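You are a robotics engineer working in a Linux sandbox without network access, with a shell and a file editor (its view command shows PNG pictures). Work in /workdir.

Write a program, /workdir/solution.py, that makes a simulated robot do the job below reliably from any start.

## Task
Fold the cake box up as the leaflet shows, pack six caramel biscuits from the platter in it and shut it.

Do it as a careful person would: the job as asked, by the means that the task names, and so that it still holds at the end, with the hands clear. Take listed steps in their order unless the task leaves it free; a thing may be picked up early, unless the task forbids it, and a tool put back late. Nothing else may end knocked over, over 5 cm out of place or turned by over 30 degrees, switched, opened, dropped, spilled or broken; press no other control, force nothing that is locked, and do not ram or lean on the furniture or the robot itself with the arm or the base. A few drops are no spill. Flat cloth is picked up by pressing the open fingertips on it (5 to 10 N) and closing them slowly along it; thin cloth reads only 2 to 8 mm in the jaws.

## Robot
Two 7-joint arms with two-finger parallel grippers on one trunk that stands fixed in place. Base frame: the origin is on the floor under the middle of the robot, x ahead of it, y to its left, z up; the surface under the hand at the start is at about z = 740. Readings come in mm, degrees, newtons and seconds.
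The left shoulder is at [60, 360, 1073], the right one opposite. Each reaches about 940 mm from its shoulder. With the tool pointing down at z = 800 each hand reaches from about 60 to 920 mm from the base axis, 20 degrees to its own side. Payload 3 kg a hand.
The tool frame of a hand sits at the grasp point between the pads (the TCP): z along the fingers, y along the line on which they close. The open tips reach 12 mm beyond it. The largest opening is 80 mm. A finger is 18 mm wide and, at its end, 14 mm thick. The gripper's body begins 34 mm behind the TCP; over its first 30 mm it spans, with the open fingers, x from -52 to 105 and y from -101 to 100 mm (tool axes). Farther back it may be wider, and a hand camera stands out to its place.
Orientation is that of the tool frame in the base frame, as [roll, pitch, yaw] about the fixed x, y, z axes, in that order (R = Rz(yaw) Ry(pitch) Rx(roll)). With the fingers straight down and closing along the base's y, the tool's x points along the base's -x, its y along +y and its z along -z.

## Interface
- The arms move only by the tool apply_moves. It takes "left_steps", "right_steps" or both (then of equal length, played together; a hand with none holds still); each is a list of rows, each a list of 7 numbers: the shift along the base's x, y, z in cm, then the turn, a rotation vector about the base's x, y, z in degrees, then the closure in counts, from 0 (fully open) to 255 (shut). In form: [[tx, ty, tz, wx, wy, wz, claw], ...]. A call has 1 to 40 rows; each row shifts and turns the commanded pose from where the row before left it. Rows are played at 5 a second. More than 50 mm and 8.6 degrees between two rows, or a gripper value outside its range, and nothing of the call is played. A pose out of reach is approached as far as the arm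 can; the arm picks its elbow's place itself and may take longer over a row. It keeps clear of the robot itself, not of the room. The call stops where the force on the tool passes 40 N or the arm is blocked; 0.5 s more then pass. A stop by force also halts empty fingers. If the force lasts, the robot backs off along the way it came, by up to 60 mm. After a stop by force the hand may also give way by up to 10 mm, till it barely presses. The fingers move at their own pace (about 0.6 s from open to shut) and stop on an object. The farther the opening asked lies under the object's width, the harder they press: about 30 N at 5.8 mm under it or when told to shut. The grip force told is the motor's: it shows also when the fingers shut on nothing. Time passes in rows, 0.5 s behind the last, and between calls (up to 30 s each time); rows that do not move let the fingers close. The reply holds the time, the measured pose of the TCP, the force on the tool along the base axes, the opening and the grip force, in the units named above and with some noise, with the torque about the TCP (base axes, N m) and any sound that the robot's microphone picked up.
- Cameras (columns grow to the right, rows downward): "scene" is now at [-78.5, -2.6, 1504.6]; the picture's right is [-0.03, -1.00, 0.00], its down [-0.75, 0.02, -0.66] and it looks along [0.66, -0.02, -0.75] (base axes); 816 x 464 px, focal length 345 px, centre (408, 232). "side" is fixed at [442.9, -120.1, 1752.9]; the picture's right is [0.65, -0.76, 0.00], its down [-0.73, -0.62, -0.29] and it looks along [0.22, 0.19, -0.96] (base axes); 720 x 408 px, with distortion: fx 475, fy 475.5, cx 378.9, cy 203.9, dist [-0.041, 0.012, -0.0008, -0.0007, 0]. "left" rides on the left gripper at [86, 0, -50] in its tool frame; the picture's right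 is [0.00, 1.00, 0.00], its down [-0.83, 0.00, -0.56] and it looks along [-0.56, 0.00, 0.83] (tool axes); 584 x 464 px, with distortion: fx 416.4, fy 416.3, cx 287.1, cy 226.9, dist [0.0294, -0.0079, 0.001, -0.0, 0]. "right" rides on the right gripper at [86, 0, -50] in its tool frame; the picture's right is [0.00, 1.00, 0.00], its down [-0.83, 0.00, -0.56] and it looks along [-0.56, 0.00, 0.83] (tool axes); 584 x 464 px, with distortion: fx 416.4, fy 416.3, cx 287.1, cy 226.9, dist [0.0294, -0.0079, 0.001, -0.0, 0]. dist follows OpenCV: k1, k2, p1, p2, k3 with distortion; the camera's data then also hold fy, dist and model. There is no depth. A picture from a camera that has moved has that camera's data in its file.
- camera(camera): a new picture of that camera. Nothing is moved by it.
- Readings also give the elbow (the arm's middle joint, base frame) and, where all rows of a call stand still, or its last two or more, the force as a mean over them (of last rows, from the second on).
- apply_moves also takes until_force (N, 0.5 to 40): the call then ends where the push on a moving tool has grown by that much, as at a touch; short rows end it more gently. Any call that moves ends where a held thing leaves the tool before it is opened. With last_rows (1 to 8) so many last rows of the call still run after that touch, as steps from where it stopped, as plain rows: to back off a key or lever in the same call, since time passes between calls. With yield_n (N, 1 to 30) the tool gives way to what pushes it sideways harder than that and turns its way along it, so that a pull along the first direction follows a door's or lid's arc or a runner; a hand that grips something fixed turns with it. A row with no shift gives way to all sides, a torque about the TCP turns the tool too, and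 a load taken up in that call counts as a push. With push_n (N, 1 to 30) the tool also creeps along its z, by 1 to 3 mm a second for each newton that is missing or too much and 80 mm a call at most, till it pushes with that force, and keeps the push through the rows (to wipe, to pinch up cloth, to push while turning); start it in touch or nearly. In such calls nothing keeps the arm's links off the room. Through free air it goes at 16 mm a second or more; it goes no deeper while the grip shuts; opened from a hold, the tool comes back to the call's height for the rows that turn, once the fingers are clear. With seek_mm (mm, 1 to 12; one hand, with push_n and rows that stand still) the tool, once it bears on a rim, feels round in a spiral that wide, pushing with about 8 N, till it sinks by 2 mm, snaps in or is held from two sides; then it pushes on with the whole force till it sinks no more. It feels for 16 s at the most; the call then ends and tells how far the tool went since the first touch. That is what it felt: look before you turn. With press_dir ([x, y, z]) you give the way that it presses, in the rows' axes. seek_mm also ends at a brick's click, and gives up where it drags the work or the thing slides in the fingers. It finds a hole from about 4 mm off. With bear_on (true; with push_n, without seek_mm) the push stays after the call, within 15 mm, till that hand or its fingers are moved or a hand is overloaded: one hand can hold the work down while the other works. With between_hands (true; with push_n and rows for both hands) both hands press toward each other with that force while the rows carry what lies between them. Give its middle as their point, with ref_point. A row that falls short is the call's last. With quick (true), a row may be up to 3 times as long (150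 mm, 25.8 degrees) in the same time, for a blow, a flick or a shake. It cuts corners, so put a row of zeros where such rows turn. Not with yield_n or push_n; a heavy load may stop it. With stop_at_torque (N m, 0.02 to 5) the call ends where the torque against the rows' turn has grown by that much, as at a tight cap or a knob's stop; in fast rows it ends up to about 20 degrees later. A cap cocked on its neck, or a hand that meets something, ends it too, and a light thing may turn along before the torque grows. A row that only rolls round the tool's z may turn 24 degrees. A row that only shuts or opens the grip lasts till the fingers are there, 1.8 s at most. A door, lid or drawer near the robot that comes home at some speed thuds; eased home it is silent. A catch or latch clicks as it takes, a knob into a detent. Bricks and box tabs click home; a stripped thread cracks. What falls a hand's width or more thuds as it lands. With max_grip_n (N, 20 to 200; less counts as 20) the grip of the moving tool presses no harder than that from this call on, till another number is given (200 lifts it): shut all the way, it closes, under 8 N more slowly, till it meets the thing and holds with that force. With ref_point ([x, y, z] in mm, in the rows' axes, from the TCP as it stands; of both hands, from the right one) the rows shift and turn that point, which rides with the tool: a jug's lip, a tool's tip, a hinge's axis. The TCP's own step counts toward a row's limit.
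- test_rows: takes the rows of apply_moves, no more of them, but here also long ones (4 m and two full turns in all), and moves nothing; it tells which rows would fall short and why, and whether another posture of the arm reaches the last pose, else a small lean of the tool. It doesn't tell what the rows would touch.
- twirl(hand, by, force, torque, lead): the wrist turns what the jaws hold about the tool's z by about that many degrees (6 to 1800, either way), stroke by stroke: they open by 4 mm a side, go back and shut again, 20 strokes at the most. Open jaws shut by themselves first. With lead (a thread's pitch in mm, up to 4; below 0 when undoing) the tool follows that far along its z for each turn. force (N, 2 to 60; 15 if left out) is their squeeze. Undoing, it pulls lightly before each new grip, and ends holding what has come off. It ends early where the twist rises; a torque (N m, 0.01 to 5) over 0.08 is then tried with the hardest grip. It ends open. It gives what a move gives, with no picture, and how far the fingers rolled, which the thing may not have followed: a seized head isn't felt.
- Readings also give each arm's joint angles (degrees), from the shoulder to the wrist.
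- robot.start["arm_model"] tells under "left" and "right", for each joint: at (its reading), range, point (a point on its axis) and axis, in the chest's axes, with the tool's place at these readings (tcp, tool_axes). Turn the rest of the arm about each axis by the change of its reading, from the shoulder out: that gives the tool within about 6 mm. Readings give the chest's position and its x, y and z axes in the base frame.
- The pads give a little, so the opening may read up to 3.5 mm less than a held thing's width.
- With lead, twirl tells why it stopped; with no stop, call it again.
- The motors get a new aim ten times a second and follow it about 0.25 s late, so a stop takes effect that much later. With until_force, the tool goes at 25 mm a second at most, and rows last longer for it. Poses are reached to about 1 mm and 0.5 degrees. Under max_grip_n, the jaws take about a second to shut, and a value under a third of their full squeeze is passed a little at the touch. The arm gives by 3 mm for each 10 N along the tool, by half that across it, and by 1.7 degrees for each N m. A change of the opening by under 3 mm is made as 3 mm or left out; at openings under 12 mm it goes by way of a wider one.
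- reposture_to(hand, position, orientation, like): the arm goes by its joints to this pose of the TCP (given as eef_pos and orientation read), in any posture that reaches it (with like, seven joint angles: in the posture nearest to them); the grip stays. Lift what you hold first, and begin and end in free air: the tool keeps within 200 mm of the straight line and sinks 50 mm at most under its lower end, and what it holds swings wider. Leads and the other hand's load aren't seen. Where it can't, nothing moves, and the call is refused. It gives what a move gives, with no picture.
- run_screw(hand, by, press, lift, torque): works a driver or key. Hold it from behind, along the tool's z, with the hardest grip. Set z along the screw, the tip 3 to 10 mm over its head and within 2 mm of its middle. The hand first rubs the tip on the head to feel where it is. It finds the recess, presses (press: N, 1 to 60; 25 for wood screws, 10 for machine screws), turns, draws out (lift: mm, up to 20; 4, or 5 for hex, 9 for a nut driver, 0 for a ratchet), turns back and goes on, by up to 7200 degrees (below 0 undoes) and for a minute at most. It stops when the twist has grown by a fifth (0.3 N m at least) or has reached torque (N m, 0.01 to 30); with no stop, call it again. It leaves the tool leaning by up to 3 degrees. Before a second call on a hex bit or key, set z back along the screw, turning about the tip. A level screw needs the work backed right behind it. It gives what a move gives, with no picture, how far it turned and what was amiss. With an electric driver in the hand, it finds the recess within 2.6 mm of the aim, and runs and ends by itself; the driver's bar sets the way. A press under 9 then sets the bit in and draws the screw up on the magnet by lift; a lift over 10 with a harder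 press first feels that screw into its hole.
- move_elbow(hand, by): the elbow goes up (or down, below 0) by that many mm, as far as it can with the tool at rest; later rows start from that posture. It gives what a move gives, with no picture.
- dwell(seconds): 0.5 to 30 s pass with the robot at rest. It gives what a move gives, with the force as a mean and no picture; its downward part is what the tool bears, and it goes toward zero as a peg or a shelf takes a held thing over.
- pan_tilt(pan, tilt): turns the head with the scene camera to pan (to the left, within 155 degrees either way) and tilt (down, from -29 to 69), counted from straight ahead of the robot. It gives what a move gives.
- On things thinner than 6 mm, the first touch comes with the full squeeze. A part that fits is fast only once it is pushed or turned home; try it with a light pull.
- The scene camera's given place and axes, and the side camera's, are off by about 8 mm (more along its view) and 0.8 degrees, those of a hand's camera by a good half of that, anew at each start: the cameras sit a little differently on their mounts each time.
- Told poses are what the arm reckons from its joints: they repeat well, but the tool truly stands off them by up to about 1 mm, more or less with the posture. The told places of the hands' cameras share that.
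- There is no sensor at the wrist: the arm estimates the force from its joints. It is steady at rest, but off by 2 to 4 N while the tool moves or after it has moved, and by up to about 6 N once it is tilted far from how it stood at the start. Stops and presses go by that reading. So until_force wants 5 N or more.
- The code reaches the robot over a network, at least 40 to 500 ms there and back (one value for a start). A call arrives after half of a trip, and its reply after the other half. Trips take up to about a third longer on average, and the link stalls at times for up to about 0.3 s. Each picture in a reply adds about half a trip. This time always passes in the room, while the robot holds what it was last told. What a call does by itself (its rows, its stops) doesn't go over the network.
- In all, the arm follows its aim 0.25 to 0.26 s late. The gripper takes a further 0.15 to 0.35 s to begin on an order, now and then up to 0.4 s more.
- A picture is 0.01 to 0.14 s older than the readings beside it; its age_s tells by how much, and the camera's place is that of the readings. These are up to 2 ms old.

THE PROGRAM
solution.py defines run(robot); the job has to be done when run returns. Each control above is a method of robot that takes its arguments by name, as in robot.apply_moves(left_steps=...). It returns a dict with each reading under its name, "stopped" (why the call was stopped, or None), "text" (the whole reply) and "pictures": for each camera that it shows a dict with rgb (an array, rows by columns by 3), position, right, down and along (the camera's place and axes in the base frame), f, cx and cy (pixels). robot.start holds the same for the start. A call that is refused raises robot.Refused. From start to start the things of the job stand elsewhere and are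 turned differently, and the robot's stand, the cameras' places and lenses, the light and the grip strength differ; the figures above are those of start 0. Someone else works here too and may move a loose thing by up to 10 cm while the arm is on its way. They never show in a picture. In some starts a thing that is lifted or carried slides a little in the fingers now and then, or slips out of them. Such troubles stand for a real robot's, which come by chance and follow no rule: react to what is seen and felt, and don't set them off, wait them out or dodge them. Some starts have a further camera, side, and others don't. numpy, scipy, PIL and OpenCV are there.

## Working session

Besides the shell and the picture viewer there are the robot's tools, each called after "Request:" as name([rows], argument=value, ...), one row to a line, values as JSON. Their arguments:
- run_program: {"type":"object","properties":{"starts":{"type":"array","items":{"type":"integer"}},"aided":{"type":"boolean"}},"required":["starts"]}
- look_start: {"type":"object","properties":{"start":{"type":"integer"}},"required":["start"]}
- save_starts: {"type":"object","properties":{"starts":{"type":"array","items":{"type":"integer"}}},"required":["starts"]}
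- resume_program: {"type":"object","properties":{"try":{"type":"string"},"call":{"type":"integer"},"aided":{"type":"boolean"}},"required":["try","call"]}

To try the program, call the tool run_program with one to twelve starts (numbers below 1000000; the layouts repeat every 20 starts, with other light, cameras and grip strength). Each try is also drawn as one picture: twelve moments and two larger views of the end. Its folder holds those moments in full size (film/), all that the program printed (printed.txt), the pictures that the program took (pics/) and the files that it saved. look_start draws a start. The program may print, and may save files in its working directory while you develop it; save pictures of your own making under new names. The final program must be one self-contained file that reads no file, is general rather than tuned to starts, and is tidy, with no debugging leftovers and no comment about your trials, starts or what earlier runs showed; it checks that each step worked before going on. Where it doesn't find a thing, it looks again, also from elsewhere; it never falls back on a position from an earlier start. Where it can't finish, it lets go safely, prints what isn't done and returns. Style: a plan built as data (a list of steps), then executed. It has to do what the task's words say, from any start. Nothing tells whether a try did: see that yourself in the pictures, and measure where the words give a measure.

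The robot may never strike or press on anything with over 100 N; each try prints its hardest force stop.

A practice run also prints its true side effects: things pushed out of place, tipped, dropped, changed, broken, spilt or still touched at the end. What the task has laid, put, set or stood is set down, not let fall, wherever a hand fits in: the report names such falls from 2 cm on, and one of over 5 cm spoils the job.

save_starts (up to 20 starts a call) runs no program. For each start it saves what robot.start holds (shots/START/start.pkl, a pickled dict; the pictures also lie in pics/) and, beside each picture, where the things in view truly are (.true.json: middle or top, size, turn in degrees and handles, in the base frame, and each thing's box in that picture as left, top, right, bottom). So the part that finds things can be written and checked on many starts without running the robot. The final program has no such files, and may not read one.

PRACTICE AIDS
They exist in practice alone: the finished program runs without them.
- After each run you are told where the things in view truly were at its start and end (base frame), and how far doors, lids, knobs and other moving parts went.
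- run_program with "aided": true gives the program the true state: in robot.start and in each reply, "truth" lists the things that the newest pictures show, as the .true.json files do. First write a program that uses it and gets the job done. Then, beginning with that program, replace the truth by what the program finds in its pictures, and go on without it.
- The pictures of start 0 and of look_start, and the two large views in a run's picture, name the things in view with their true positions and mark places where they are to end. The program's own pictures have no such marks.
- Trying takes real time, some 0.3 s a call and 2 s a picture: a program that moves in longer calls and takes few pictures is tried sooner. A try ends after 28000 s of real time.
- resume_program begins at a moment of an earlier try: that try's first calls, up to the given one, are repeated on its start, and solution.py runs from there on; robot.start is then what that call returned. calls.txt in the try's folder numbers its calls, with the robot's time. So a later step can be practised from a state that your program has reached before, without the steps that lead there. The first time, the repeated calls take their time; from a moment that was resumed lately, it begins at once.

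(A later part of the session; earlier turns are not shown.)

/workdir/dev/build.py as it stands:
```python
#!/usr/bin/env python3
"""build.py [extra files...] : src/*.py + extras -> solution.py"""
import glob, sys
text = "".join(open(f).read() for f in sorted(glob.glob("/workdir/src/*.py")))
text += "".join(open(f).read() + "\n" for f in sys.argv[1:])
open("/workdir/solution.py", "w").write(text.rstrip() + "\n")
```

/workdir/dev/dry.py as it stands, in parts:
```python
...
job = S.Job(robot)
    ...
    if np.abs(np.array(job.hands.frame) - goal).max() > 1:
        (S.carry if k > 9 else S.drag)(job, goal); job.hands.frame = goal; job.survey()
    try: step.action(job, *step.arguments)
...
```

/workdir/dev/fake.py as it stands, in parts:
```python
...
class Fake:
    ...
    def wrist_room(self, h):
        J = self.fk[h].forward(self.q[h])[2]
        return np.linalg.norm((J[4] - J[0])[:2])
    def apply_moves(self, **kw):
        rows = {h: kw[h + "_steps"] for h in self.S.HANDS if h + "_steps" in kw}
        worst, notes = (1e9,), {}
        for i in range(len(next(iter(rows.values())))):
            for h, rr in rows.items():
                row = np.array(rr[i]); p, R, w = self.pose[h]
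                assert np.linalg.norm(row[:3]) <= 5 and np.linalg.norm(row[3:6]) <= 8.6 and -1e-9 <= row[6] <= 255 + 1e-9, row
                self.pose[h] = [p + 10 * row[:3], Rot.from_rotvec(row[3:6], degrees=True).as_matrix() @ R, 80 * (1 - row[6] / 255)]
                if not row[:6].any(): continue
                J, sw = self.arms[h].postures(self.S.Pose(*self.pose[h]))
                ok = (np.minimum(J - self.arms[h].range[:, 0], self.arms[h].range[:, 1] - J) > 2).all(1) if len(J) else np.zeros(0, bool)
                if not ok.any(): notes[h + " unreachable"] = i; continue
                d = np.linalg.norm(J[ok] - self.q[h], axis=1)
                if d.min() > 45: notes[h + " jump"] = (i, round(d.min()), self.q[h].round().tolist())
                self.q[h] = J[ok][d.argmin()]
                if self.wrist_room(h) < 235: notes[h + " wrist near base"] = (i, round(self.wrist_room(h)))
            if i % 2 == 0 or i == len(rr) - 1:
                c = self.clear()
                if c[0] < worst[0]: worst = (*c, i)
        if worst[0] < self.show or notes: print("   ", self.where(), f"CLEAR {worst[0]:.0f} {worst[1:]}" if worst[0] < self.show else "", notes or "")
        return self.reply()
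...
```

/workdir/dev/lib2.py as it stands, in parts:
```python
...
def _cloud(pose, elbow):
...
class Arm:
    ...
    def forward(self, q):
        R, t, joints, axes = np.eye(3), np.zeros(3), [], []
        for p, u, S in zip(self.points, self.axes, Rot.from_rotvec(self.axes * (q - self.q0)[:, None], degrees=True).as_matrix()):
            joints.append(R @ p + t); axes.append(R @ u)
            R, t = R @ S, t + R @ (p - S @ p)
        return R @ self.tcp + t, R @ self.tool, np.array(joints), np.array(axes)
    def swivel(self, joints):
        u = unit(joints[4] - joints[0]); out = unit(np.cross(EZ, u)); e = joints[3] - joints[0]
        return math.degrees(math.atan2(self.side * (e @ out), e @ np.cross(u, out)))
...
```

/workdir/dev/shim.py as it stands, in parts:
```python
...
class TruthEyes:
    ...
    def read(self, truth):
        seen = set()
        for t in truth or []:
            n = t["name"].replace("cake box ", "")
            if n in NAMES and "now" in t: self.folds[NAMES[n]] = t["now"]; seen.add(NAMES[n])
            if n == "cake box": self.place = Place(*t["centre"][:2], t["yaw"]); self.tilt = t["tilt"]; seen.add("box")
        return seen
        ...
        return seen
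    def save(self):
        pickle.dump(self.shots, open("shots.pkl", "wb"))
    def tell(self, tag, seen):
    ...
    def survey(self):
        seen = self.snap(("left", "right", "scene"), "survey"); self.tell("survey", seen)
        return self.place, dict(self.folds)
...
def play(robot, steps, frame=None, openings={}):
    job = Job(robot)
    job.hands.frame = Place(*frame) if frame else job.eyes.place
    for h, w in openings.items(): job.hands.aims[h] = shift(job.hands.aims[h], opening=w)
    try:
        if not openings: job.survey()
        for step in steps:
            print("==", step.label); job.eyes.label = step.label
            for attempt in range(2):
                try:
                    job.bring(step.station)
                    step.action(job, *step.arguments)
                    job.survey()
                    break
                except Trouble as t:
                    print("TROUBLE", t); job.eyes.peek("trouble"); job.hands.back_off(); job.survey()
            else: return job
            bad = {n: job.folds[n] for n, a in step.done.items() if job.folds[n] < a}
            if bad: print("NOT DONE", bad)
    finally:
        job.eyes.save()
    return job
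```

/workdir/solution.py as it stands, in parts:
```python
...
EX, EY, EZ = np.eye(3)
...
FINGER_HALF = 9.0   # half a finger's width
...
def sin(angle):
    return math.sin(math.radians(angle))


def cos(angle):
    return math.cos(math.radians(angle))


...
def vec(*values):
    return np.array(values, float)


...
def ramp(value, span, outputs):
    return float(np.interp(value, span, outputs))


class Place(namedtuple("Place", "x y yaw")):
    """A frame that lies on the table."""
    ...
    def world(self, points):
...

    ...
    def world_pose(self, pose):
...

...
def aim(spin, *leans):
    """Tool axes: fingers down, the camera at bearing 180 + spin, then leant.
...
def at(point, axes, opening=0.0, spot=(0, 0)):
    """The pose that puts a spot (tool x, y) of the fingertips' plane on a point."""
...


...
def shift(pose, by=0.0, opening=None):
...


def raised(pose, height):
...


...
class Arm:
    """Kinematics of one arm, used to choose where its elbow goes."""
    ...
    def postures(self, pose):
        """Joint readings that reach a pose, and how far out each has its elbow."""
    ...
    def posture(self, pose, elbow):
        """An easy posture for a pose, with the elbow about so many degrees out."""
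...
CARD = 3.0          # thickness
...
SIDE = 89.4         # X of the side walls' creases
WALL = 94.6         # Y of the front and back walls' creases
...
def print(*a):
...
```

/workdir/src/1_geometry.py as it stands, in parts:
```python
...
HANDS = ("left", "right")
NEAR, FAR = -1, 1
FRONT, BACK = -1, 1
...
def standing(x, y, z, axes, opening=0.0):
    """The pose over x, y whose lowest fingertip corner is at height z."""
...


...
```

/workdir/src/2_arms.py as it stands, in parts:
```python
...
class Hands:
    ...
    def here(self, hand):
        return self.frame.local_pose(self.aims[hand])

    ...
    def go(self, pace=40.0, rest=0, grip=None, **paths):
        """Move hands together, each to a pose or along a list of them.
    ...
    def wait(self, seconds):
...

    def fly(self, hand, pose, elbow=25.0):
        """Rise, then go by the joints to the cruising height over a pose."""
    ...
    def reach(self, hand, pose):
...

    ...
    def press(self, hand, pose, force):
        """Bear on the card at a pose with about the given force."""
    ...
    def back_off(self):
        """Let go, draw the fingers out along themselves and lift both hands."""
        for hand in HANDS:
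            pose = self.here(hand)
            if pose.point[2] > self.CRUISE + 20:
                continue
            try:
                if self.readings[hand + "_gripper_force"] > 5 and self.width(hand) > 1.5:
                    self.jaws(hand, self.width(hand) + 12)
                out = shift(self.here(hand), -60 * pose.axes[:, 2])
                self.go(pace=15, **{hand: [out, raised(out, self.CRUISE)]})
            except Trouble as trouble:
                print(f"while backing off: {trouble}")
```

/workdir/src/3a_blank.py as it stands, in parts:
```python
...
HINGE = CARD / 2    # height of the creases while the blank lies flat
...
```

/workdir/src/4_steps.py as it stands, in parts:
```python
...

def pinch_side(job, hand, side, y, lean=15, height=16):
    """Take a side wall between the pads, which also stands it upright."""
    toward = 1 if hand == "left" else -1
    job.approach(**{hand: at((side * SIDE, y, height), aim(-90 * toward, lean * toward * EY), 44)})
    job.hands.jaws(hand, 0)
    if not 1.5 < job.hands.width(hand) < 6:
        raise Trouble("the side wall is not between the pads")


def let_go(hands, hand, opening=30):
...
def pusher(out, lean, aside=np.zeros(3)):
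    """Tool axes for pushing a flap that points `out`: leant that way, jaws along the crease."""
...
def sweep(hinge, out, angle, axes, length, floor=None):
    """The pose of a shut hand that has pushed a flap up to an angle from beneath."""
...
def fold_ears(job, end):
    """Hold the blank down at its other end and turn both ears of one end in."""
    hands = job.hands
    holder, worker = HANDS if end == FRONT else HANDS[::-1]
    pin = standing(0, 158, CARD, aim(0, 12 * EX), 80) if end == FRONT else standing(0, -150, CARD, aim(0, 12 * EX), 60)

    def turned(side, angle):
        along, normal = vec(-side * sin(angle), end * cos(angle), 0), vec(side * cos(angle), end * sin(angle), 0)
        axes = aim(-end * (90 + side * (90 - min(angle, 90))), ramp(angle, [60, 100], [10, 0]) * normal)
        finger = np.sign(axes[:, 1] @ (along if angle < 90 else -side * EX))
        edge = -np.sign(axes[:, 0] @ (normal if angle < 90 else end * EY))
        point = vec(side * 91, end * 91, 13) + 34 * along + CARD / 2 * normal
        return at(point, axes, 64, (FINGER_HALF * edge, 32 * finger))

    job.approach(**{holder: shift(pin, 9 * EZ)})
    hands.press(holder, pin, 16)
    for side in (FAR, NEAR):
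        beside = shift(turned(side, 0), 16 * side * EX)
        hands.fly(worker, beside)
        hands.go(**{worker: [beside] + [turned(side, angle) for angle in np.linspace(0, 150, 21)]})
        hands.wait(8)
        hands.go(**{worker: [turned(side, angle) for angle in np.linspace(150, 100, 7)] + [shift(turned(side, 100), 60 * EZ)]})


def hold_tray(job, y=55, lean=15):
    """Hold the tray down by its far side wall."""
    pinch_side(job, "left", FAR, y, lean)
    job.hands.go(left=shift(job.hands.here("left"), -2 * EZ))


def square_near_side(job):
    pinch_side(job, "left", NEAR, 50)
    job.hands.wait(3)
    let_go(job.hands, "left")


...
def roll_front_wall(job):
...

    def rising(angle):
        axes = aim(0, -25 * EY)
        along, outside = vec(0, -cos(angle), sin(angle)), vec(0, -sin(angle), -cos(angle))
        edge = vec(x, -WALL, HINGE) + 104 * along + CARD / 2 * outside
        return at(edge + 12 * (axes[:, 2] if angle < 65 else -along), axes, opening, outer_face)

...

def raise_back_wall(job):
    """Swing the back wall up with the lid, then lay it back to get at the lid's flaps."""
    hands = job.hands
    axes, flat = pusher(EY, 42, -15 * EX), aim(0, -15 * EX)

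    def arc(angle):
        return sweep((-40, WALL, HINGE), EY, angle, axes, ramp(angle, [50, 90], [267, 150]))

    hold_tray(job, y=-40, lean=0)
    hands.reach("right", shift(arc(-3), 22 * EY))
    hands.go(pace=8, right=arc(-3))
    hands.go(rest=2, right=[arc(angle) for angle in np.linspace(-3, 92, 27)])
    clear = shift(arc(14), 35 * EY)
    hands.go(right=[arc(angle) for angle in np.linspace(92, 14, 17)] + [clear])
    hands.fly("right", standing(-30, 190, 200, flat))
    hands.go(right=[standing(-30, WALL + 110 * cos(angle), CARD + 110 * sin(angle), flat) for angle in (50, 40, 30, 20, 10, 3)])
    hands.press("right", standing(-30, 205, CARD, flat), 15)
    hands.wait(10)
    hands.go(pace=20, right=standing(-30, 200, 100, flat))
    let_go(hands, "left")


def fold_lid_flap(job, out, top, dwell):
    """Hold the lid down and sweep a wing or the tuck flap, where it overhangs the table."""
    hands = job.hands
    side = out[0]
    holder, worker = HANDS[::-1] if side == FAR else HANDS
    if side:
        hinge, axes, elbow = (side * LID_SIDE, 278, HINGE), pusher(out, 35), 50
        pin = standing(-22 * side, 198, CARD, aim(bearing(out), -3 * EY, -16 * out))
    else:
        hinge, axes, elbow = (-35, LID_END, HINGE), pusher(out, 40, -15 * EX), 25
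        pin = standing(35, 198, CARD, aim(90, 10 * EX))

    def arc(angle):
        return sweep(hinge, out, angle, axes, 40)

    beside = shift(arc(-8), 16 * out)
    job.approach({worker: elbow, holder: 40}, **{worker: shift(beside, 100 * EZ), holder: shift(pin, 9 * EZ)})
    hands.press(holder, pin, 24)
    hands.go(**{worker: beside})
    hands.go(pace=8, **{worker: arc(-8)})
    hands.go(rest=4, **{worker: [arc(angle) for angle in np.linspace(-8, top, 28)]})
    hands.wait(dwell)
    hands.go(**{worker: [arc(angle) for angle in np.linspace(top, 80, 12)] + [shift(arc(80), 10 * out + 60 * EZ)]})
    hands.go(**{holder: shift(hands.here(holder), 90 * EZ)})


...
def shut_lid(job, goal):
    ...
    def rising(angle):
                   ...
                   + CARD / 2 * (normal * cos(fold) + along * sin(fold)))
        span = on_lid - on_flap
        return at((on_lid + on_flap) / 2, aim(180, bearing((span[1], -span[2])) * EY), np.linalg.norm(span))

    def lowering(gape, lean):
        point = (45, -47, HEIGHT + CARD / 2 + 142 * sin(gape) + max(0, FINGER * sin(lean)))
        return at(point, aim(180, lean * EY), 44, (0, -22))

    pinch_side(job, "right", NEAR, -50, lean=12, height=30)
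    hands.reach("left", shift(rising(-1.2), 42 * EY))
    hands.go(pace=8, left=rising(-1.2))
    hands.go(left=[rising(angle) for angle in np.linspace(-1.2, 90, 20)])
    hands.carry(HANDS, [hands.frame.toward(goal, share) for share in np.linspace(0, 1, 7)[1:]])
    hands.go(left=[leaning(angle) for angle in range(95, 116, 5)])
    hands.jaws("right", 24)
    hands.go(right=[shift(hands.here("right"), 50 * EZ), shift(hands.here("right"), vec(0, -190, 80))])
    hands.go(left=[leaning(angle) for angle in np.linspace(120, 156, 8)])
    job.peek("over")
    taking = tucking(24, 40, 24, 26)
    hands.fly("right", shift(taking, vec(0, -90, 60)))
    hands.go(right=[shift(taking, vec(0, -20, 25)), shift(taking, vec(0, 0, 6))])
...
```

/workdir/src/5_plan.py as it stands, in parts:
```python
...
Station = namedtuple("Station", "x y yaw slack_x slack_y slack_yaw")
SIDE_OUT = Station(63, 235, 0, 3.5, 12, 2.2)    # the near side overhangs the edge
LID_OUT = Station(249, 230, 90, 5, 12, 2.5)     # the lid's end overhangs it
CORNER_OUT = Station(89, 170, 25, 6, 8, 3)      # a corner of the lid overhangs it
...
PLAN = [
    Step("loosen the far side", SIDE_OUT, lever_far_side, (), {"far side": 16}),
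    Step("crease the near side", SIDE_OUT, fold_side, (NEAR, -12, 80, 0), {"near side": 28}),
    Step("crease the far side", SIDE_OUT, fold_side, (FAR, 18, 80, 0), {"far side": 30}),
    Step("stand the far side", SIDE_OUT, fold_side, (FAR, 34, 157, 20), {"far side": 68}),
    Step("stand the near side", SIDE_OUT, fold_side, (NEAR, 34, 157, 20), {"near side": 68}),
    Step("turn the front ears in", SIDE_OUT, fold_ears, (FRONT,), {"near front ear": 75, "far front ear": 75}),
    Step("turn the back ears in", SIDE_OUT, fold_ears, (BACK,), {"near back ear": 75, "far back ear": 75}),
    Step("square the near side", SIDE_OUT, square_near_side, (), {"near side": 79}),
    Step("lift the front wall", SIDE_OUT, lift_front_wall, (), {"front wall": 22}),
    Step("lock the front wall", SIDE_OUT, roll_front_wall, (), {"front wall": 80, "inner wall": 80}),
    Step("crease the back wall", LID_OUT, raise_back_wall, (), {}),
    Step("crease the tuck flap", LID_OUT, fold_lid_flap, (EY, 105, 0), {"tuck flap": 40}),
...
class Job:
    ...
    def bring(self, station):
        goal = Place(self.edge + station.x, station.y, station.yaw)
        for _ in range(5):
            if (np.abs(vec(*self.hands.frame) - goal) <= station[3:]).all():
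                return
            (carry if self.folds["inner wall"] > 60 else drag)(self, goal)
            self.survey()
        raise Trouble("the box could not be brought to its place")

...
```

```bash
cd /workdir; cat > /tmp/t.py <<'EOF'
import sys, pickle, numpy as np
sys.path.insert(0,'/workdir')
from solution import *
import builtins; print=builtins.print
st=pickle.load(open('/workdir/shots/0/start.pkl','rb'))
A=Arm(st,'left'); F=Place(464,235,0); end=1
def turned(side, angle):
    along, normal = vec(-side * sin(angle), end * cos(angle), 0), vec(side * cos(angle), end * sin(angle), 0)
    axes = aim(-end * (90 + side * (90 - min(angle, 90))), ramp(angle, [60, 100], [10, 0]) * normal)
    finger = np.sign(axes[:, 1] @ (along if angle < 90 else -side * EX))
    edge = -np.sign(axes[:, 0] @ (normal if angle < 90 else end * EY))
    point = vec(side * 91, end * 91, 13) + 34 * along + CARD / 2 * normal
    return at(point, axes, 64, (FINGER_HALF * edge, 32 * finger))
b=shift(turned(-1,0),-16*EX)
for name,p in (("cruise",raised(b,165)),("120",raised(b,120)),("beside",b),("45",turned(-1,45)),("90",turned(-1,90)),("150",turned(-1,150))):
    J,sw=A.postures(F.world_pose(p)); room=np.minimum(J-A.range[:,0],A.range[:,1]-J).min(1)
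    print(name,F.world(p.point).round(),len(J))
    for s in range(-90,91,20):
        k=np.nonzero(np.abs(sw-s)<5)[0]
        if len(k): k=k[room[k].argmax()]; print('   ',s,round(room[k]),J[k].round())
EOF
python3 /tmp/t.py
```

```text
cruise [345. 328. 905.] 114
    -10 7 [ 122.   12. -123.  153. -157.  -26. -201.]
    10 7 [-114.   10.  129.  153.  156.  -26. -144.]
120 [345. 328. 860.] 192
    -30 4 [  89.   26.  -98.  162. -110.  -29.  107.]
    -10 7 [  82.    7.  -82.  153. -157.  -17. -201.]
    10 15 [ -66.    6.   83.  154.  149.  -18. -134.]
    30 2 [-73.  26.  97. 163. 107. -31. -90.]
beside [345. 328. 763.] 435
    -90 5 [125.  82. -62. 169. 124.  70. -47.]
    -70 7 [114.  64. -64. 167. 119.  53. -57.]
    -50 9 [104.  48. -63. 165. 117.  38. -66.]
    -30 13 [ 84.  30. -51. 161. 119.  19. -81.]
    -10 20 [  36.   20.  -16.  154.  143.    2. -121.]
    10 13 [ -52.   22.   38.  159. -123.   13.  106.]
    30 12 [ -71.   30.   53.  162. -118.   22.   94.]
    50 9 [ -90.   47.   63.  165. -117.   39.   81.]
    70 7 [-101.   65.   65.  167. -119.   57.   71.]
    90 5 [-110.   82.   63.  169. -124.   72.   62.]
45 [366. 336. 763.] 586
    -90 9 [ 113.   85.  -67.  165.  121.   81. -100.]
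    -70 10 [ 105.   66.  -69.  164.  114.   64. -108.]
    -50 12 [  95.   48.  -66.  162.  110.   46. -115.]
    -30 14 [  78.   29.  -55.  160.  107.   28. -123.]
    -10 17 [  37.   18.  -19.  157.  109.   11. -134.]
    10 25 [ -15.   22.   25.  149.  138.   -4. -176.]
    30 16 [ -72.   33.   48.  158. -108.   15.   33.]
    50 13 [ -92.   50.   61.  161. -108.   34.   23.]
    70 12 [-103.   67.   64.  162. -111.   51.   16.]
    90 10 [-112.   84.   64.  164. -116.   68.    9.]
90 [375. 337. 765.] 342
    -90 11 [ 111.   88.  -70.  160.  110.   83. -141.]
    -70 15 [ 102.   66.  -70.  159.  102.   63. -146.]
    -50 15 [  96.   54.  -68.  159.   97.   51. -148.]
    -30 5 [  38.   34.  -48.  148. -105.  -28.   13.]
    -10 16 [   9.   27.  -15.  139. -147.  -17.   55.]
    10 14 [-51.  22.  36. 160. -76.  11. -32.]
    30 15 [-70.  31.  51. 159. -84.  21. -28.]
    50 15 [-90.  54.  66. 159. -95.  46. -28.]
    70 15 [ -97.   68.   69.  159. -101.   60.  -30.]
    90 12 [-105.   87.   69.  160. -107.   78.  -34.]
150 [359. 306. 765.] 365
    -90 12 [ 119.   84.  -69.  162.  108.   78. -134.]
    -70 13 [ 112.   66.  -69.  161.  102.   61. -138.]
    -50 14 [ 106.   54.  -67.  160.   98.   49. -140.]
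    -30 8 [  47.   33.  -49.  150. -106.  -25.   20.]
    -10 17 [  22.   26.  -20.  142. -147.  -16.   62.]
    10 13 [-48.  22.  39. 161. -82.  14. -20.]
    30 14 [-74.  37.  60. 160. -91.  32. -18.]
    50 14 [-83.  50.  66. 160. -96.  44. -19.]
    70 13 [ -92.   68.   69.  161. -102.   63.  -22.]
    90 12 [ -99.   85.   69.  162. -108.   79.  -26.]
```

```bash
cd /workdir; cat > dev/sub.py <<'EOF'
def sub(f, a, b):
    f = "/workdir/" + f
    s = open(f).read(); assert s.count(a) == 1, (f, a, s.count(a)); open(f, "w").write(s.replace(a, b))
EOF
python3 - <<'EOF'
import sys; sys.path.insert(0,'dev'); from sub import sub
sub('src/4_steps.py','(90 - min(angle, 90))), ramp(angle, [60, 100], [10, 0]) * normal)','ramp(angle, [35, 90], [55, 0])), ramp(angle, [60, 100], [4, 0]) * normal)')
sub('src/4_steps.py','beside = shift(turned(side, 0), 16 * side * EX)','beside = shift(turned(side, 0), 22 * side * EX)')
sub('src/4_steps.py','hands.fly(worker, beside)\n        hands.go(**{worker: [beside]','hands.fly(worker, beside, 35)\n        hands.go(**{worker: [beside]')
sub('dev/fake.py','''                if self.wrist_room(h) < 235''','''                room = np.minimum(self.q[h] - self.arms[h].range[:, 0], self.arms[h].range[:, 1] - self.q[h])
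                if room.min() < 6: notes[h + " limit"] = (i, int(room.argmin()) + 1, round(room.min()))
                if self.wrist_room(h) < 235''')
EOF
python3 dev/build.py dev/shim.py; python3 dev/dry.py 5 9 2>&1 | cut -c1-200
```

```text
== 5 turn the front ears in 2
== 6 turn the back ears in 20
   fly left fly:292<fold_ears:483 CLEAR 111 ('body', 'w6', np.float64(0.38)) room 0 wrist 322 zmin 165 [ -96.   17.  112.  154.  147.  -33. -171.]
    fold_ears:484  {'left jump': (3, 61, [-29.0, 15.0, 50.0, 162.0, 110.0, -13.0, -126.0]), 'left limit': (24, 6, 5), 'left wrist near base': (3, 223)}
    fold_ears:486  {'left limit': (7, 6, 2), 'left jump': (8, 129, [-41.0, 33.0, 58.0, 147.0, 115.0, -31.0, -196.0])}
   fly left fly:292<survey:735 CLEAR 153 ('block', 'body', np.float64(0.12)) room 27 wrist 349 zmin 104 [-133.   26.  113.  147.  -33.   48.  -85.]
== 7 square the near side 40
   fly left fly:292<approach:741<pinch_side:378 CLEAR 128 ('block', 'block', np.float64(1.0)) room 3 wrist 231 zmin 165 [-129.   31.  125.  171.  -20.   30.  -72.]
    approach:743<pinch_side:378<square_near_side:496  {'left limit': (2, 4, 5), 'left wrist near base': (3, 227), 'left jump': (2, 45, [-98.0, 17.0, 96.0, 171.0, -11.0, 12.0, -81.0])}
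    let_go:386<square_near_side:498  {'left limit': (2, 4, 3), 'left wrist near base': (2, 230)}
    fly:290<survey:735  {'left limit': (1, 4, 4), 'left wrist near base': (1, 234)}
== 8 lift the front wall 51
70 calls
```

```bash
cd /workdir; python3 - <<'EOF'
import sys; sys.path.insert(0,'dev'); from sub import sub
sub('src/4_steps.py','''hands.fly(worker, beside, 35)
        hands.go(**{worker: [beside] + [''','''hands.fly(worker, shift(beside, -100 * side * EX), 35)
        hands.go(**{worker: [raised(beside, 100), beside] + [''')
sub('src/4_steps.py','''    pinch_side(job, "left", NEAR, 50)
    job.hands.wait(3)
    let_go(job.hands, "left")''','''    pinch_side(job, "right", NEAR, -45)
    job.hands.wait(3)
    let_go(job.hands, "right")''')
sub('src/4_steps.py','lean=15, height=16):','lean=15, height=20):')
EOF
python3 dev/build.py dev/shim.py; python3 dev/dry.py 5 9 2>&1 | cut -c1-200; grep -n "" runs/037_start0/calls.txt | sed -n '215,250p' | cut -c1-100
```

```text
== 5 turn the front ears in 2
== 6 turn the back ears in 20
    fold_ears:484  {'left limit': (9, 6, 3), 'left wrist near base': (4, 224), 'left jump': (2, 119, [-121.0, 35.0, 105.0, 171.0, -69.0, 35.0, 14.0])}
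    fold_ears:486  {'left limit': (8, 6, 3)}
    fly:290<survey:735  {'left limit': (0, 6, 2), 'left jump': (1, 187, [-133.0, -16.0, 132.0, 140.0, -157.0, -31.0, 70.0])}
== 7 square the near side 40
== 8 lift the front wall 51
70 calls
215:215 390.1 s apply_moves
216:216 391.7 s apply_moves
217:217 395.1 s reposture_to
218:218 396.9 s apply_moves
219:219 402.6 s apply_moves
220:220 411.2 s dwell
221:221 413.8 s apply_moves
222:222 414.8 s apply_moves
223:223 418.8 s reposture_to
224:224 424.4 s apply_moves
225:225 433.0 s dwell
226:226 435.4 s apply_moves
227:227 436.4 s apply_moves
228:228 437.7 s reposture_to
229:229 439.5 s apply_moves
230:230 440.9 s apply_moves
231:231 444.1 s reposture_to
232:232 444.2 s camera
233:233 444.4 s camera
234:234 444.6 s camera
235:235 447.3 s reposture_to
236:236 448.9 s apply_moves
237:237 449.0 s camera
238:238 450.5 s apply_moves
239:239 452.1 s apply_moves
240:240 453.1 s apply_moves
241:241 456.0 s reposture_to
242:242 457.9 s apply_moves
243:243 463.5 s apply_moves
244:244 472.1 s dwell
245:245 474.5 s apply_moves
246:246 475.5 s apply_moves
247:247 479.9 s reposture_to
248:248 481.8 s apply_moves
249:249 481.9 s camera
250:250 482.1 s camera
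```

```bash
cd /workdir; python3 - <<'EOF'
import sys; sys.path.insert(0,'dev'); from sub import sub
sub('src/4_steps.py','''hands.fly(worker, shift(beside, -100 * side * EX), 35)
        hands.go(**{worker: [raised(beside, 100), beside] + [''','''hands.fly(worker, beside, 35)
        hands.go(**{worker: [beside] + [''')
sub('src/5_plan.py','''LID_OUT = ''','''INLAND = Station(118, 235, 0, 10, 12, 4)        # both hands reach their ears
LID_OUT = ''')
sub('src/5_plan.py','in", SIDE_OUT, fold_ears, (FRONT','in", INLAND, fold_ears, (FRONT')
sub('src/5_plan.py','in", SIDE_OUT, fold_ears, (BACK','in", INLAND, fold_ears, (BACK')
sub('src/5_plan.py','side", SIDE_OUT, square','side", INLAND, square')
sub('src/5_plan.py','''(carry if self.folds["inner wall"] > 60 else drag)''','''(carry if self.folds["far side"] > 65 else drag)''')
sub('dev/dry.py','k > 9 else S.drag','k > 3 else S.drag')
EOF
python3 dev/build.py dev/shim.py; python3 dev/dry.py 4 9 2>&1 | cut -c1-200; sed -n '195,214p' runs/037_start0/calls.txt | tr '\n' ';'
```

```text
== 4 stand the near side 2
== 5 turn the front ears in 19
== 6 turn the back ears in 50
   fly left fly:292<fold_ears:483 CLEAR 130 ('block', 'body', np.float64(0.38)) room 5 wrist 241 zmin 152 [-126.   39.  116.  169.  -57.   42.    7.]
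    fold_ears:484  {'left limit': (0, 4, 5)}
== 7 square the near side 70
== 8 lift the front wall 81
113 calls
195 338.0 s camera;196 339.5 s apply_moves;197 341.1 s apply_moves;198 342.1 s apply_moves;199 343.6 s apply_moves;200 349.0 s apply_moves;201 369.6 s dwell;202 372.0 s apply_moves;203 373.2 s apply_moves;204 374.2 s apply_moves;205 376.7 s reposture_to;206 378.9 s apply_moves;207 380.1 s apply_moves;208 382.5 s reposture_to;209 384.8 s apply_moves;210 384.9 s camera;211 385.0 s camera;212 385.2 s camera;213 388.5 s reposture_to;214 388.6 s camera;
```

```bash
cd /workdir; python3 - <<'EOF'
import sys; sys.path.insert(0,'dev'); from sub import sub
sub('src/4_steps.py','hands.fly(worker, beside, 35)','hands.fly(worker, beside)')
sub('dev/shim.py','''    job = Job(robot)
''','''    job = Job(robot)
    for step in PLAN[:[s is steps[0] for s in PLAN].index(True)]:
        job.eyes.folds.update({n: a + 8 for n, a in step.done.items()})
''')
sub('dev/shim.py','''                    job.survey()
                    break''','''                    job.eyes.folds.update({n: a + 8 for n, a in step.done.items()})
                    job.survey()
                    break''')
sub('dev/shim.py','''    def save(self):
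        pickle.dump(self.shots, open("shots.pkl", "wb"))''','''    def save(self):
        pickle.dump(self.shots, open("shots.pkl", "wb"))''')
EOF
cat > dev/x.py <<'EOF'
def run(robot):
    play(robot, PLAN[5:], frame=(463, 235, 2))
EOF
python3 dev/build.py dev/shim.py dev/x.py
```

```text
(no output)
```

Request:
resume_program(try="037_start0", call=212, aided=true)

```text
start 0: the program ran to its end; ended at 800 s after 236 calls; force stops 2, the hardest at 51 N; side effects: none; picture: runs/038_start0/film.png
truly, at the start (base frame, mm): cake box middle [527.0, 110.0, 741.0], turned -3.0 degrees; caramel biscuit middle [764.0, -233.0, 758.0], turned 82.0 degrees; cake box inside top [527.0, 112.0, 743.0], turned -3.0 degrees; caramel biscuit middle [775.0, -158.0, 758.0], turned 122.0 degrees; caramel biscuit middle [687.0, -223.0, 758.0], turned 162.0 degrees; caramel biscuit middle [698.0, -147.0, 758.0], turned -158.0 degrees; caramel biscuit middle [610.0, -212.0, 758.0], turned -118.0 degrees; caramel biscuit middle [621.0, -136.0, 758.0], turned -78.0 degrees; cake box right back ear middle [648.0, 222.0, 741.0], turned to 0.0 degrees (shut 90.0, open 0.0); cake box right side middle [641.0, 103.0, 741.0], turned to 0.0 degrees (shut 90.0, open 0.0); cake box right lid wing middle [645.0, 340.0, 741.0], turned to 0.0 degrees (shut 90.0, open 0.0); cake box back wall middle [534.0, 229.0, 741.0], turned to -0.0 degrees (shut 90.0, open 0.0); cake box lid middle [541.0, 343.0, 741.0], turned to 0.0 degrees (shut 90.0, open 0.0); cake box inner wall middle [516.0, -64.0, 741.0], turned to 0.0 degrees (shut 90.0, open 0.0); cake box leaflet middle [947.0, 155.0, 873.0], turned -84.0 degrees; cake box wall top middle [518.0, -37.0, 741.0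], turned to -0.0 degrees (shut 90.0, open 0.0)
truly, at the end (base frame, mm): cake box middle [725.0, 223.0, 741.0], turned 113.0 degrees; caramel biscuit middle [764.0, -233.0, 758.0], turned 82.0 degrees; cake box inside top [723.0, 223.0, 743.0], turned 113.0 degrees; caramel biscuit middle [775.0, -158.0, 758.0], turned 122.0 degrees; caramel biscuit middle [687.0, -223.0, 758.0], turned 162.0 degrees; caramel biscuit middle [698.0, -147.0, 758.0], turned -158.0 degrees; caramel biscuit middle [610.0, -212.0, 758.0], turned -118.0 degrees; caramel biscuit middle [621.0, -136.0, 758.0], turned -78.0 degrees; cake box lid flap middle [429.0, 97.0, 842.0], turned to 0.4 degrees (shut 90.0, open 0.0); cake box left lid wing middle [559.0, 39.0, 799.0], turned to 0.1 degrees (shut 90.0, open 0.0); cake box lid middle [521.0, 136.0, 798.0], turned to -1.3 degrees (shut 90.0, open 0.0); cake box right lid wing middle [478.0, 231.0, 800.0], turned to 1.0 degrees (shut 90.0, open 0.0); cake box left back ear middle [664.0, 130.0, 766.0], turned to 87.5 degrees (shut 90.0, open 0.0); cake box back wall middle [617.0, 177.0, 752.0], turned to 24.9 degrees (shut 90.0, open 0.0); cake box right back ear middle [616.0, 244.0, 765.0], turned to 88.2 degrees (shut 90.0, open 0.0); cake box right side middle [690.0, 305.0, 766.0], turned to 91.2 degrees (shut 90.0, open 0.0)
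truly, parts that move: cake box right back ear turns from 90 (shut) to 0 (open) degrees: 0 at the start, -7.7 to 149.4 on the way, 88.2 at the end; cake box right side turns from 90 (shut) to 0 (open) degrees: 0 at the start, 0 to 138.3 on the way, 91.2 at the end; cake box right lid wing turns from 90 (shut) to 0 (open) degrees: 0 at the start, 0 to 1.4 on the way, 1 at the end; cake box back wall turns from 90 (shut) to 0 (open) degrees: -0 at the start, -0.7 to 55.4 on the way, 24.9 at the end; cake box lid turns from 90 (shut) to 0 (open) degrees: 0 at the start, -2.3 to 3.1 on the way, -1.3 at the end; cake box inner wall turns from 90 (shut) to 0 (open) degrees: 0 at the start, -0.1 to 111.6 on the way, 98.7 at the end; cake box wall top turns from 90 (shut) to 0 (open) degrees: -0 at the start, -0.2 to 97.7 on the way, 80.3 at the end; cake box front wall turns from 90 (shut) to 0 (open) degrees: -0 at the start, -0.1 to 90.5 on the way, 89.5 at the end
```

```bash
cd /workdir; dev/L 230
```

```text
 survey [387] [463. 235.   2.]   
== turn the front ears in
 survey [410] [519. 236.   0.]   
 survey [468] [519. 236.   0.]   nfe89 ffe87
== turn the back ears in
 survey [533] [519. 236.   0.]   nfe89 ffe87
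== square the near side
 survey [553] [519. 235.   0.]   nfe89 ffe87
== lift the front wall
 survey [576] [464. 235.   0.]   nfe89 ffe87
 survey [615] [464. 236.   0.]   nfe89 ffe87 fw30
== lock the front wall
   [650] apply R[-10.  -91.5  13.2] F[0. 0. 5.] w9.2 g30 ['heard: click, click']
 survey [668] [464. 236.   0.]   nfe90 ffe90 fw90 wt80 iw99
== crease the back wall
 survey [693] [650. 230.  90.]   ns89 fs90 nbe87 fbe88
   [717] apply R[-36.  118.8 159.4] F[-3.  6.  2.] w3.6 g4 ['the left forearm leant on something, up to 19 N', 'stopped in row 28 (right hand): the force on the tool passed its limit at 50 N (the readings are from after the stop);
TROUBLE a move was stopped: stopped in row 28 (right hand): the force on the tool passed its limit at 50 N (the readings are from after the stop); the commanded pose is now the measured one
 trouble [717] [661. 236.  95.]   fs91 ffe90 fw90 wt80 iw99 tf-3
   [719] apply L[ 96.5 -40.8  18.6] F[ 0. -2.  2.] w15.2 g0 ['the left forearm leant on something, up to 5 N']
 survey [733] [724. 217. 114.]   fs91 nbe88 fbe88 bw23
 survey [759] [649. 231.  90.]   ns89 fs91 nbe88 fbe88
   [782] apply R[-36.4 120.  160.7] F[-3.  6.  4.] w0.3 g1 ['the left forearm leant on something, up to 19 N', 'stopped in row 28 (right hand): the force on the tool passed its limit at 51 N (the readings are from after the stop);
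TROUBLE a move was stopped: stopped in row 28 (right hand): the force on the tool passed its limit at 51 N (the readings are from after the stop); the commanded pose is now the measured one
 trouble [782] [659. 237.  94.]   fs91 ffe90 fw90 wt80 iw99 tf-6
 survey [799] [725. 223. 113.]   fs91 nbe88 fbe88 bw25
```

```bash
cd /workdir; cat > /tmp/t.py <<'EOF'
import sys, pickle, numpy as np
sys.path.insert(0,'/workdir'); sys.path.insert(0,'/workdir/dev')
from solution import *
import builtins, lib2; print=builtins.print
from scipy.spatial.distance import cdist
st=pickle.load(open('/workdir/shots/0/start.pkl','rb'))
A=Arm(st,'left'); K=lib2.Arm(st,'left'); F=Place(650,230,90)
lid=np.array([[X,WALL+r*cos(f),r*sin(f)] for f in range(30,106,5) for X,r in ((124,100),(124,150),(124,205),(84,227),(70,267),(0,267))])
P=F.world(lid)
for name,pose in (("side y-40 l0",at((SIDE,-40,20),aim(-90),3)),("side y-40 l-15",at((SIDE,-40,20),aim(-90,-15*EY),3)),("side -40 l-30",at((SIDE,-40,20),aim(-90,-30*EY),3)),("side 0 l-25",at((SIDE,0,20),aim(-90,-25*EY),3)),("front 30 l25",at((30,-91,24),aim(180,25*EX),9)),("front 30 l35",at((30,-91,24),aim(-180,35*EX),9))):
    w=F.world_pose(pose)
    for e in (25,45,60,75):
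        try: q=A.posture(w,e)
        except Trouble: print(name,'no'); break
        J=K.forward(q)[2]; C=lib2._cloud(tuple(w),J[3])
        d=cdist(C[0],P)-C[1][:,None]; i=d.min(1).argmin()
        print(name,e,round(K.swivel(J)),q.round(),J[3].round(),'clear',round(d.min()),C[2][i])
EOF
python3 /tmp/t.py
```

```text
side y-40 l0 25 24 [-28.  48.  33. 105. -39.  40.  28.] [ 329.  452. 1235.] clear -31 w5
side y-40 l0 45 46 [-45.  61.  54. 102. -63.  53.  39.] [ 321.  524. 1182.] clear -30 w5
side y-40 l0 60 58 [-50.  70.  63. 102. -73.  61.  42.] [ 314.  552. 1146.] clear -27 w5
side y-40 l0 75 64 [-53.  75.  67. 101. -78.  65.  43.] [ 311.  563. 1125.] clear -26 w5
side y-40 l-15 25 24 [-22.  53.  31.  91. -28.  61.  19.] [ 349.  432. 1208.] clear -19 w5
side y-40 l-15 45 45 [-37.  64.  52.  89. -49.  70.  29.] [ 345.  492. 1165.] clear -19 w5
side y-40 l-15 60 58 [-42.  72.  62.  88. -60.  76.  33.] [ 341.  516. 1133.] clear -17 w5
side y-40 l-15 75 72 [-46.  82.  72.  87. -71.  84.  36.] [ 336.  534. 1093.] clear -15 w5
side -40 l-30 25 25 [-15.  63.  28.  69. -22.  84.  14.] [ 373.  405. 1154.] clear 7 fore
side -40 l-30 45 46 [-27.  71.  49.  68. -41.  90.  22.] [ 371.  446. 1123.] clear 15 fore
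side -40 l-30 60 59 [-31.  78.  61.  67. -53.  96.  26.] [ 369.  464. 1097.] clear 19 fore
side -40 l-30 75 64 [-33.  81.  64.  67. -56.  97.  27.] [ 368.  469. 1089.] clear 20 fore
side 0 l-25 25 25 [-23.  53.  32.  91. -25.  70.  18.] [ 349.  433. 1207.] clear -17 w5
side 0 l-25 45 46 [-37.  64.  52.  89. -44.  79.  28.] [ 345.  492. 1164.] clear -18 w5
side 0 l-25 60 60 [-43.  74.  64.  88. -57.  86.  33.] [ 340.  520. 1125.] clear -15 w5
side 0 l-25 75 72 [-46.  82.  72.  87. -66.  93.  36.] [ 336.  535. 1090.] clear -14 w5
front 30 l25 25 25 [-22.  54.  30.  93.   1.  38. -94.] [ 351.  435. 1200.] clear -13 w5
front 30 l25 45 44 [-38.  65.  49.  92. -29.  42. -77.] [ 344.  499. 1156.] clear -9 w5
front 30 l25 60 59 [-45.  75.  60.  90. -47.  49. -68.] [ 335.  532. 1113.] clear -10 w5
front 30 l25 75 66 [-47.  80.  65.  90. -55.  52. -65.] [ 331.  542. 1091.] clear -10 w5
front 30 l35 25 25 [ -24.   56.   30.   92.   16.   41. -107.] [ 352.  444. 1193.] clear -3 fore
front 30 l35 45 44 [-39.  66.  48.  92. -14.  41. -90.] [ 342.  507. 1150.] clear -2 fore
front 30 l35 60 59 [-46.  76.  59.  91. -34.  45. -79.] [ 331.  540. 1106.] clear 1 w5
front 30 l35 75 66 [-49.  81.  64.  90. -42.  48. -75.] [ 326.  550. 1085.] clear -1 w5
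```

View /workdir/runs/038_start0/film.png

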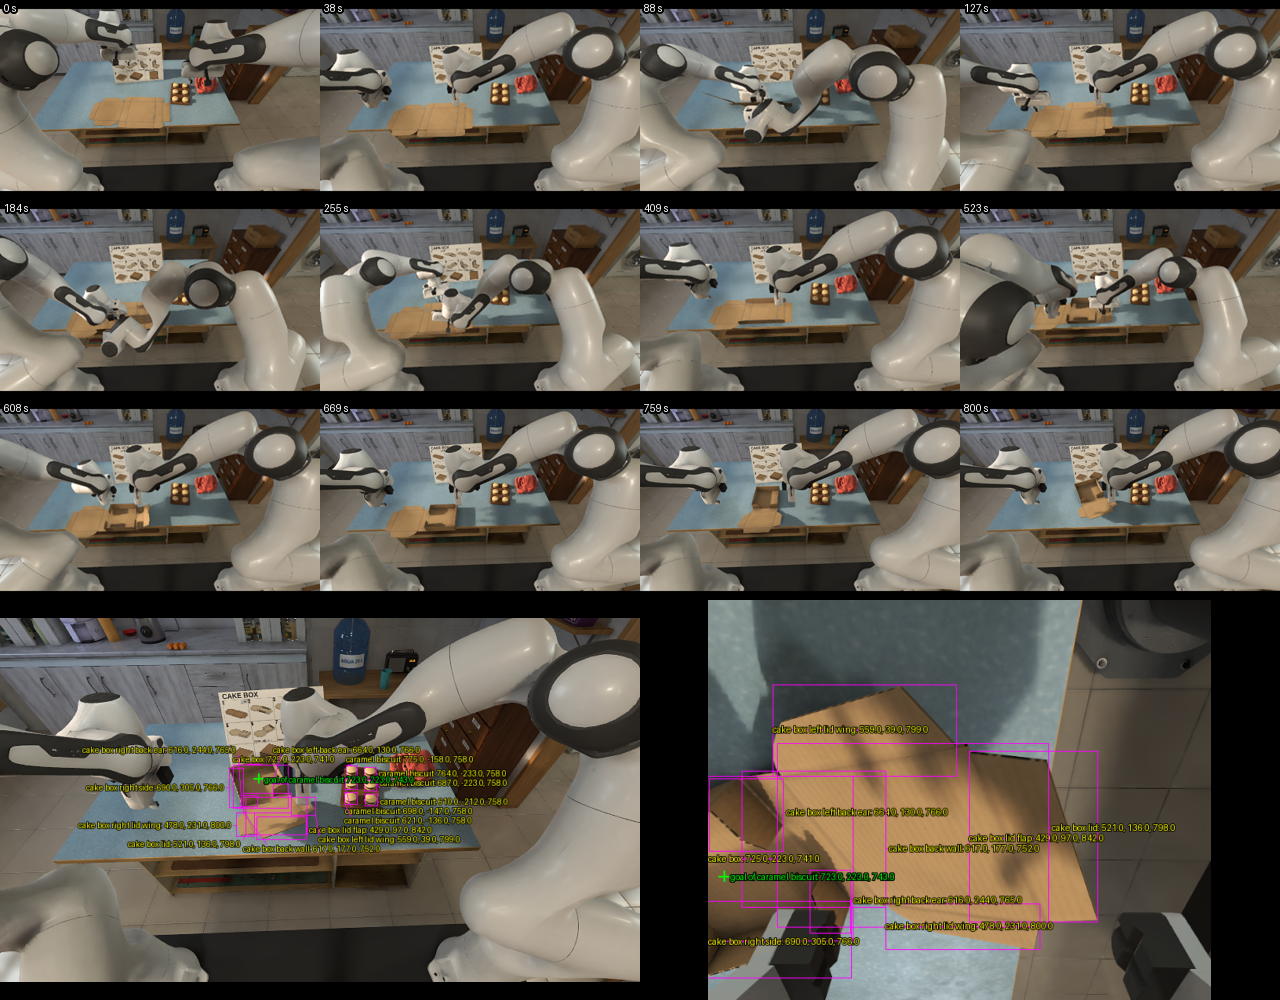

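```bash
cd /workdir; python3 - <<'EOF'
import sys,re; sys.path.insert(0,'dev'); from sub import sub
s=open('src/4_steps.py').read()
a=s.index('def raise_back_wall'); b=s.index('def fold_lid_flap')
s=s[:a]+'''def swing_lid_up(job, length):
    """Hold the tray and swing the lid upright from under its overhanging corner."""
    hands = job.hands
    axes = pusher(EY, 38, 12 * EX)
    arc = [sweep((-45, WALL, HINGE), EY, angle, axes, ramp(angle, [52, 90], [length, 228]))
           for angle in np.linspace(-1.2, 90, 20)]
    pinch_side(job, "right", NEAR, -50, lean=12, height=30)
    hands.reach("left", shift(arc[0], 40 * EY))
    hands.go(pace=8, left=arc[0])
    hands.go(left=arc)
    return arc


def crease_back_wall(job):
    """Raise the back wall with the lid, then lay it back to get at the lid's flaps."""
    hands, axes = job.hands, aim(-60, 20 * EX)
    arc = swing_lid_up(job, 267)
    hands.wait(1)
    hands.go(left=arc[:2:-1] + [shift(arc[3], 40 * EY)])
    hands.fly("left", standing(40, 180, 200, axes))
    hands.go(left=[standing(40, WALL + 90 * cos(angle), CARD + 90 * sin(angle), axes) for angle in (60, 45, 30, 15, 4)])
    hands.press("left", standing(40, WALL + 90, CARD, axes), 15)
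    hands.wait(10)
    hands.go(pace=20, left=standing(40, 180, 100, axes))
    let_go(hands, "right")


'''+s[b:]
open('src/4_steps.py','w').write(s)
sub('src/4_steps.py','''    def rising(angle):
        return sweep((-45, WALL, HINGE), EY, angle, pusher(EY, 38, 12 * EX), 228)

''','')
sub('src/4_steps.py','''    pinch_side(job, "right", NEAR, -50, lean=12, height=30)
    hands.reach("left", shift(rising(-1.2), 42 * EY))
    hands.go(pace=8, left=rising(-1.2))
    hands.go(left=[rising(angle) for angle in np.linspace(-1.2, 90, 20)])
''','''    swing_lid_up(job, 228)
''')
sub('src/4_steps.py','''def hold_tray(job, y=55, lean=15):''','''def hold_tray(job):''')
sub('src/4_steps.py','''FAR, y, lean)
    job.hands.go''','''FAR, 55)
    job.hands.go''')
sub('src/5_plan.py','LID_OUT, raise_back_wall','CORNER_OUT, crease_back_wall')
sub('src/2_arms.py','''        for hand in HANDS:
            pose = self.here(hand)
            if pose.point[2] > self.CRUISE + 20:
                continue
''','''        for hand in sorted(HANDS, key=lambda hand: self.readings[hand + "_gripper_force"]):
            pose = self.here(hand)
''')
EOF
cat > dev/x.py <<'EOF'
def run(robot):
    play(robot, PLAN[10:], frame=(464, 236, 0))
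EOF
python3 dev/build.py dev/shim.py dev/x.py; python3 dev/dry.py 9 12 2>&1 | cut -c1-200; grep -E "^[0-9]+ 66[0-9]" runs/038_start0/calls.txt
```

```text
== 9 lock the front wall 2
    roll_front_wall:543 CLEAR 20 ('body', 'body', 2) 
    roll_front_wall:543 CLEAR 20 ('body', 'body', 2) 
    roll_front_wall:543 CLEAR 20 ('body', 'body', 2) 
    roll_front_wall:543 CLEAR 20 ('body', 'body', 2) 
TROUBLE the tabs did not click
== 10 crease the back wall 51
   fly left fly:292<reach:300<swing_lid_up:563 CLEAR 274 ('block', 'block', np.float64(0.12)) room 12 wrist 279 zmin 88 [  8. -27. -66. 162.   4.  59.  59.]
    swing_lid_up:565<crease_back_wall:572  {'left limit': (18, 4, 5), 'left wrist near base': (17, 232)}
    crease_back_wall:574  {'left limit': (12, 4, 5), 'left wrist near base': (10, 234)}
== 11 crease the tuck flap 89
119 calls
361 660.5 s reposture_to
362 662.5 s apply_moves
363 663.5 s apply_moves
364 666.0 s reposture_to
365 668.1 s apply_moves
366 668.2 s camera
367 668.4 s camera
368 668.5 s camera
```

Request:
resume_program(try="038_start0", call=368, aided=true)

```text
start 0: the program ran to its end; ended at 1168 s after 308 calls; force stops 2, the hardest at 70 N; side effects: none; picture: runs/039_start0/film.png
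truly, at the start (base frame, mm): cake box middle [527.0, 110.0, 741.0], turned -3.0 degrees; caramel biscuit middle [764.0, -233.0, 758.0], turned 82.0 degrees; cake box inside top [527.0, 112.0, 743.0], turned -3.0 degrees; caramel biscuit middle [775.0, -158.0, 758.0], turned 122.0 degrees; caramel biscuit middle [687.0, -223.0, 758.0], turned 162.0 degrees; caramel biscuit middle [698.0, -147.0, 758.0], turned -158.0 degrees; caramel biscuit middle [610.0, -212.0, 758.0], turned -118.0 degrees; caramel biscuit middle [621.0, -136.0, 758.0], turned -78.0 degrees; cake box right back ear middle [648.0, 222.0, 741.0], turned to 0.0 degrees (shut 90.0, open 0.0); cake box right side middle [641.0, 103.0, 741.0], turned to 0.0 degrees (shut 90.0, open 0.0); cake box right lid wing middle [645.0, 340.0, 741.0], turned to 0.0 degrees (shut 90.0, open 0.0); cake box back wall middle [534.0, 229.0, 741.0], turned to -0.0 degrees (shut 90.0, open 0.0); cake box lid middle [541.0, 343.0, 741.0], turned to 0.0 degrees (shut 90.0, open 0.0); cake box inner wall middle [516.0, -64.0, 741.0], turned to 0.0 degrees (shut 90.0, open 0.0); cake box leaflet middle [947.0, 155.0, 873.0], turned -84.0 degrees; cake box wall top middle [518.0, -37.0, 741.0], turned to -0.0 degrees (shut 90.0, open 0.0)
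truly, at the end (base frame, mm): cake box middle [565.0, 350.0, 741.0], turned 0.0 degrees; caramel biscuit middle [601.0, 381.0, 753.0], turned -130.0 degrees; cake box inside top [565.0, 352.0, 743.0], turned 0.0 degrees; caramel biscuit middle [528.0, 380.0, 753.0], turned -152.0 degrees; caramel biscuit middle [594.0, 334.0, 753.0], turned -133.0 degrees; caramel biscuit middle [533.0, 334.0, 753.0], turned 79.0 degrees; caramel biscuit middle [597.0, 288.0, 753.0], turned 135.0 degrees; caramel biscuit middle [528.0, 288.0, 753.0], turned 64.0 degrees; cake box wall top middle [564.0, 258.0, 791.0], turned to 76.5 degrees (shut 90.0, open 0.0); cake box lid flap middle [565.0, 438.0, 942.0], turned to 57.7 degrees (shut 90.0, open 0.0); cake box lid middle [565.0, 473.0, 847.0], turned to 79.9 degrees (shut 90.0, open 0.0); cake box front wall middle [564.0, 255.0, 766.0], turned to 89.6 degrees (shut 90.0, open 0.0); cake box inner wall middle [564.0, 262.0, 768.0], turned to 102.5 degrees (shut 90.0, open 0.0); cake box left lid wing middle [481.0, 454.0, 847.0], turned to 94.7 degrees (shut 90.0, open 0.0); cake box right lid wing middle [647.0, 454.0, 847.0], turned to 98.0 degrees (shut 90.0, open 0.0); cake box back wall middle [565.0, 468.0, 750.0], turned to 20.9 degrees (shut 90.0, open 0.0)
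truly, parts that move: cake box right back ear turns from 90 (shut) to 0 (open) degrees: 0 at the start, -0.9 to 172 on the way, 103.4 at the end; cake box right side turns from 90 (shut) to 0 (open) degrees: 0 at the start, 0 to 90.6 on the way, 88.4 at the end; cake box right lid wing turns from 90 (shut) to 0 (open) degrees: 0 at the start, 0 to 166.1 on the way, 98 at the end; cake box back wall turns from 90 (shut) to 0 (open) degrees: -0 at the start, -0.6 to 36.4 on the way, 20.9 at the end; cake box lid turns from 90 (shut) to 0 (open) degrees: 0 at the start, 0 to 128 on the way, 79.9 at the end; cake box inner wall turns from 90 (shut) to 0 (open) degrees: 0 at the start, -0.1 to 111.6 on the way, 102.5 at the end; cake box wall top turns from 90 (shut) to 0 (open) degrees: -0 at the start, -0.1 to 97.7 on the way, 76.5 at the end; cake box left front ear turns from 90 (shut) to 0 (open) degrees: -1 at the start, -1 to 151.5 on the way, 90 at the end
```

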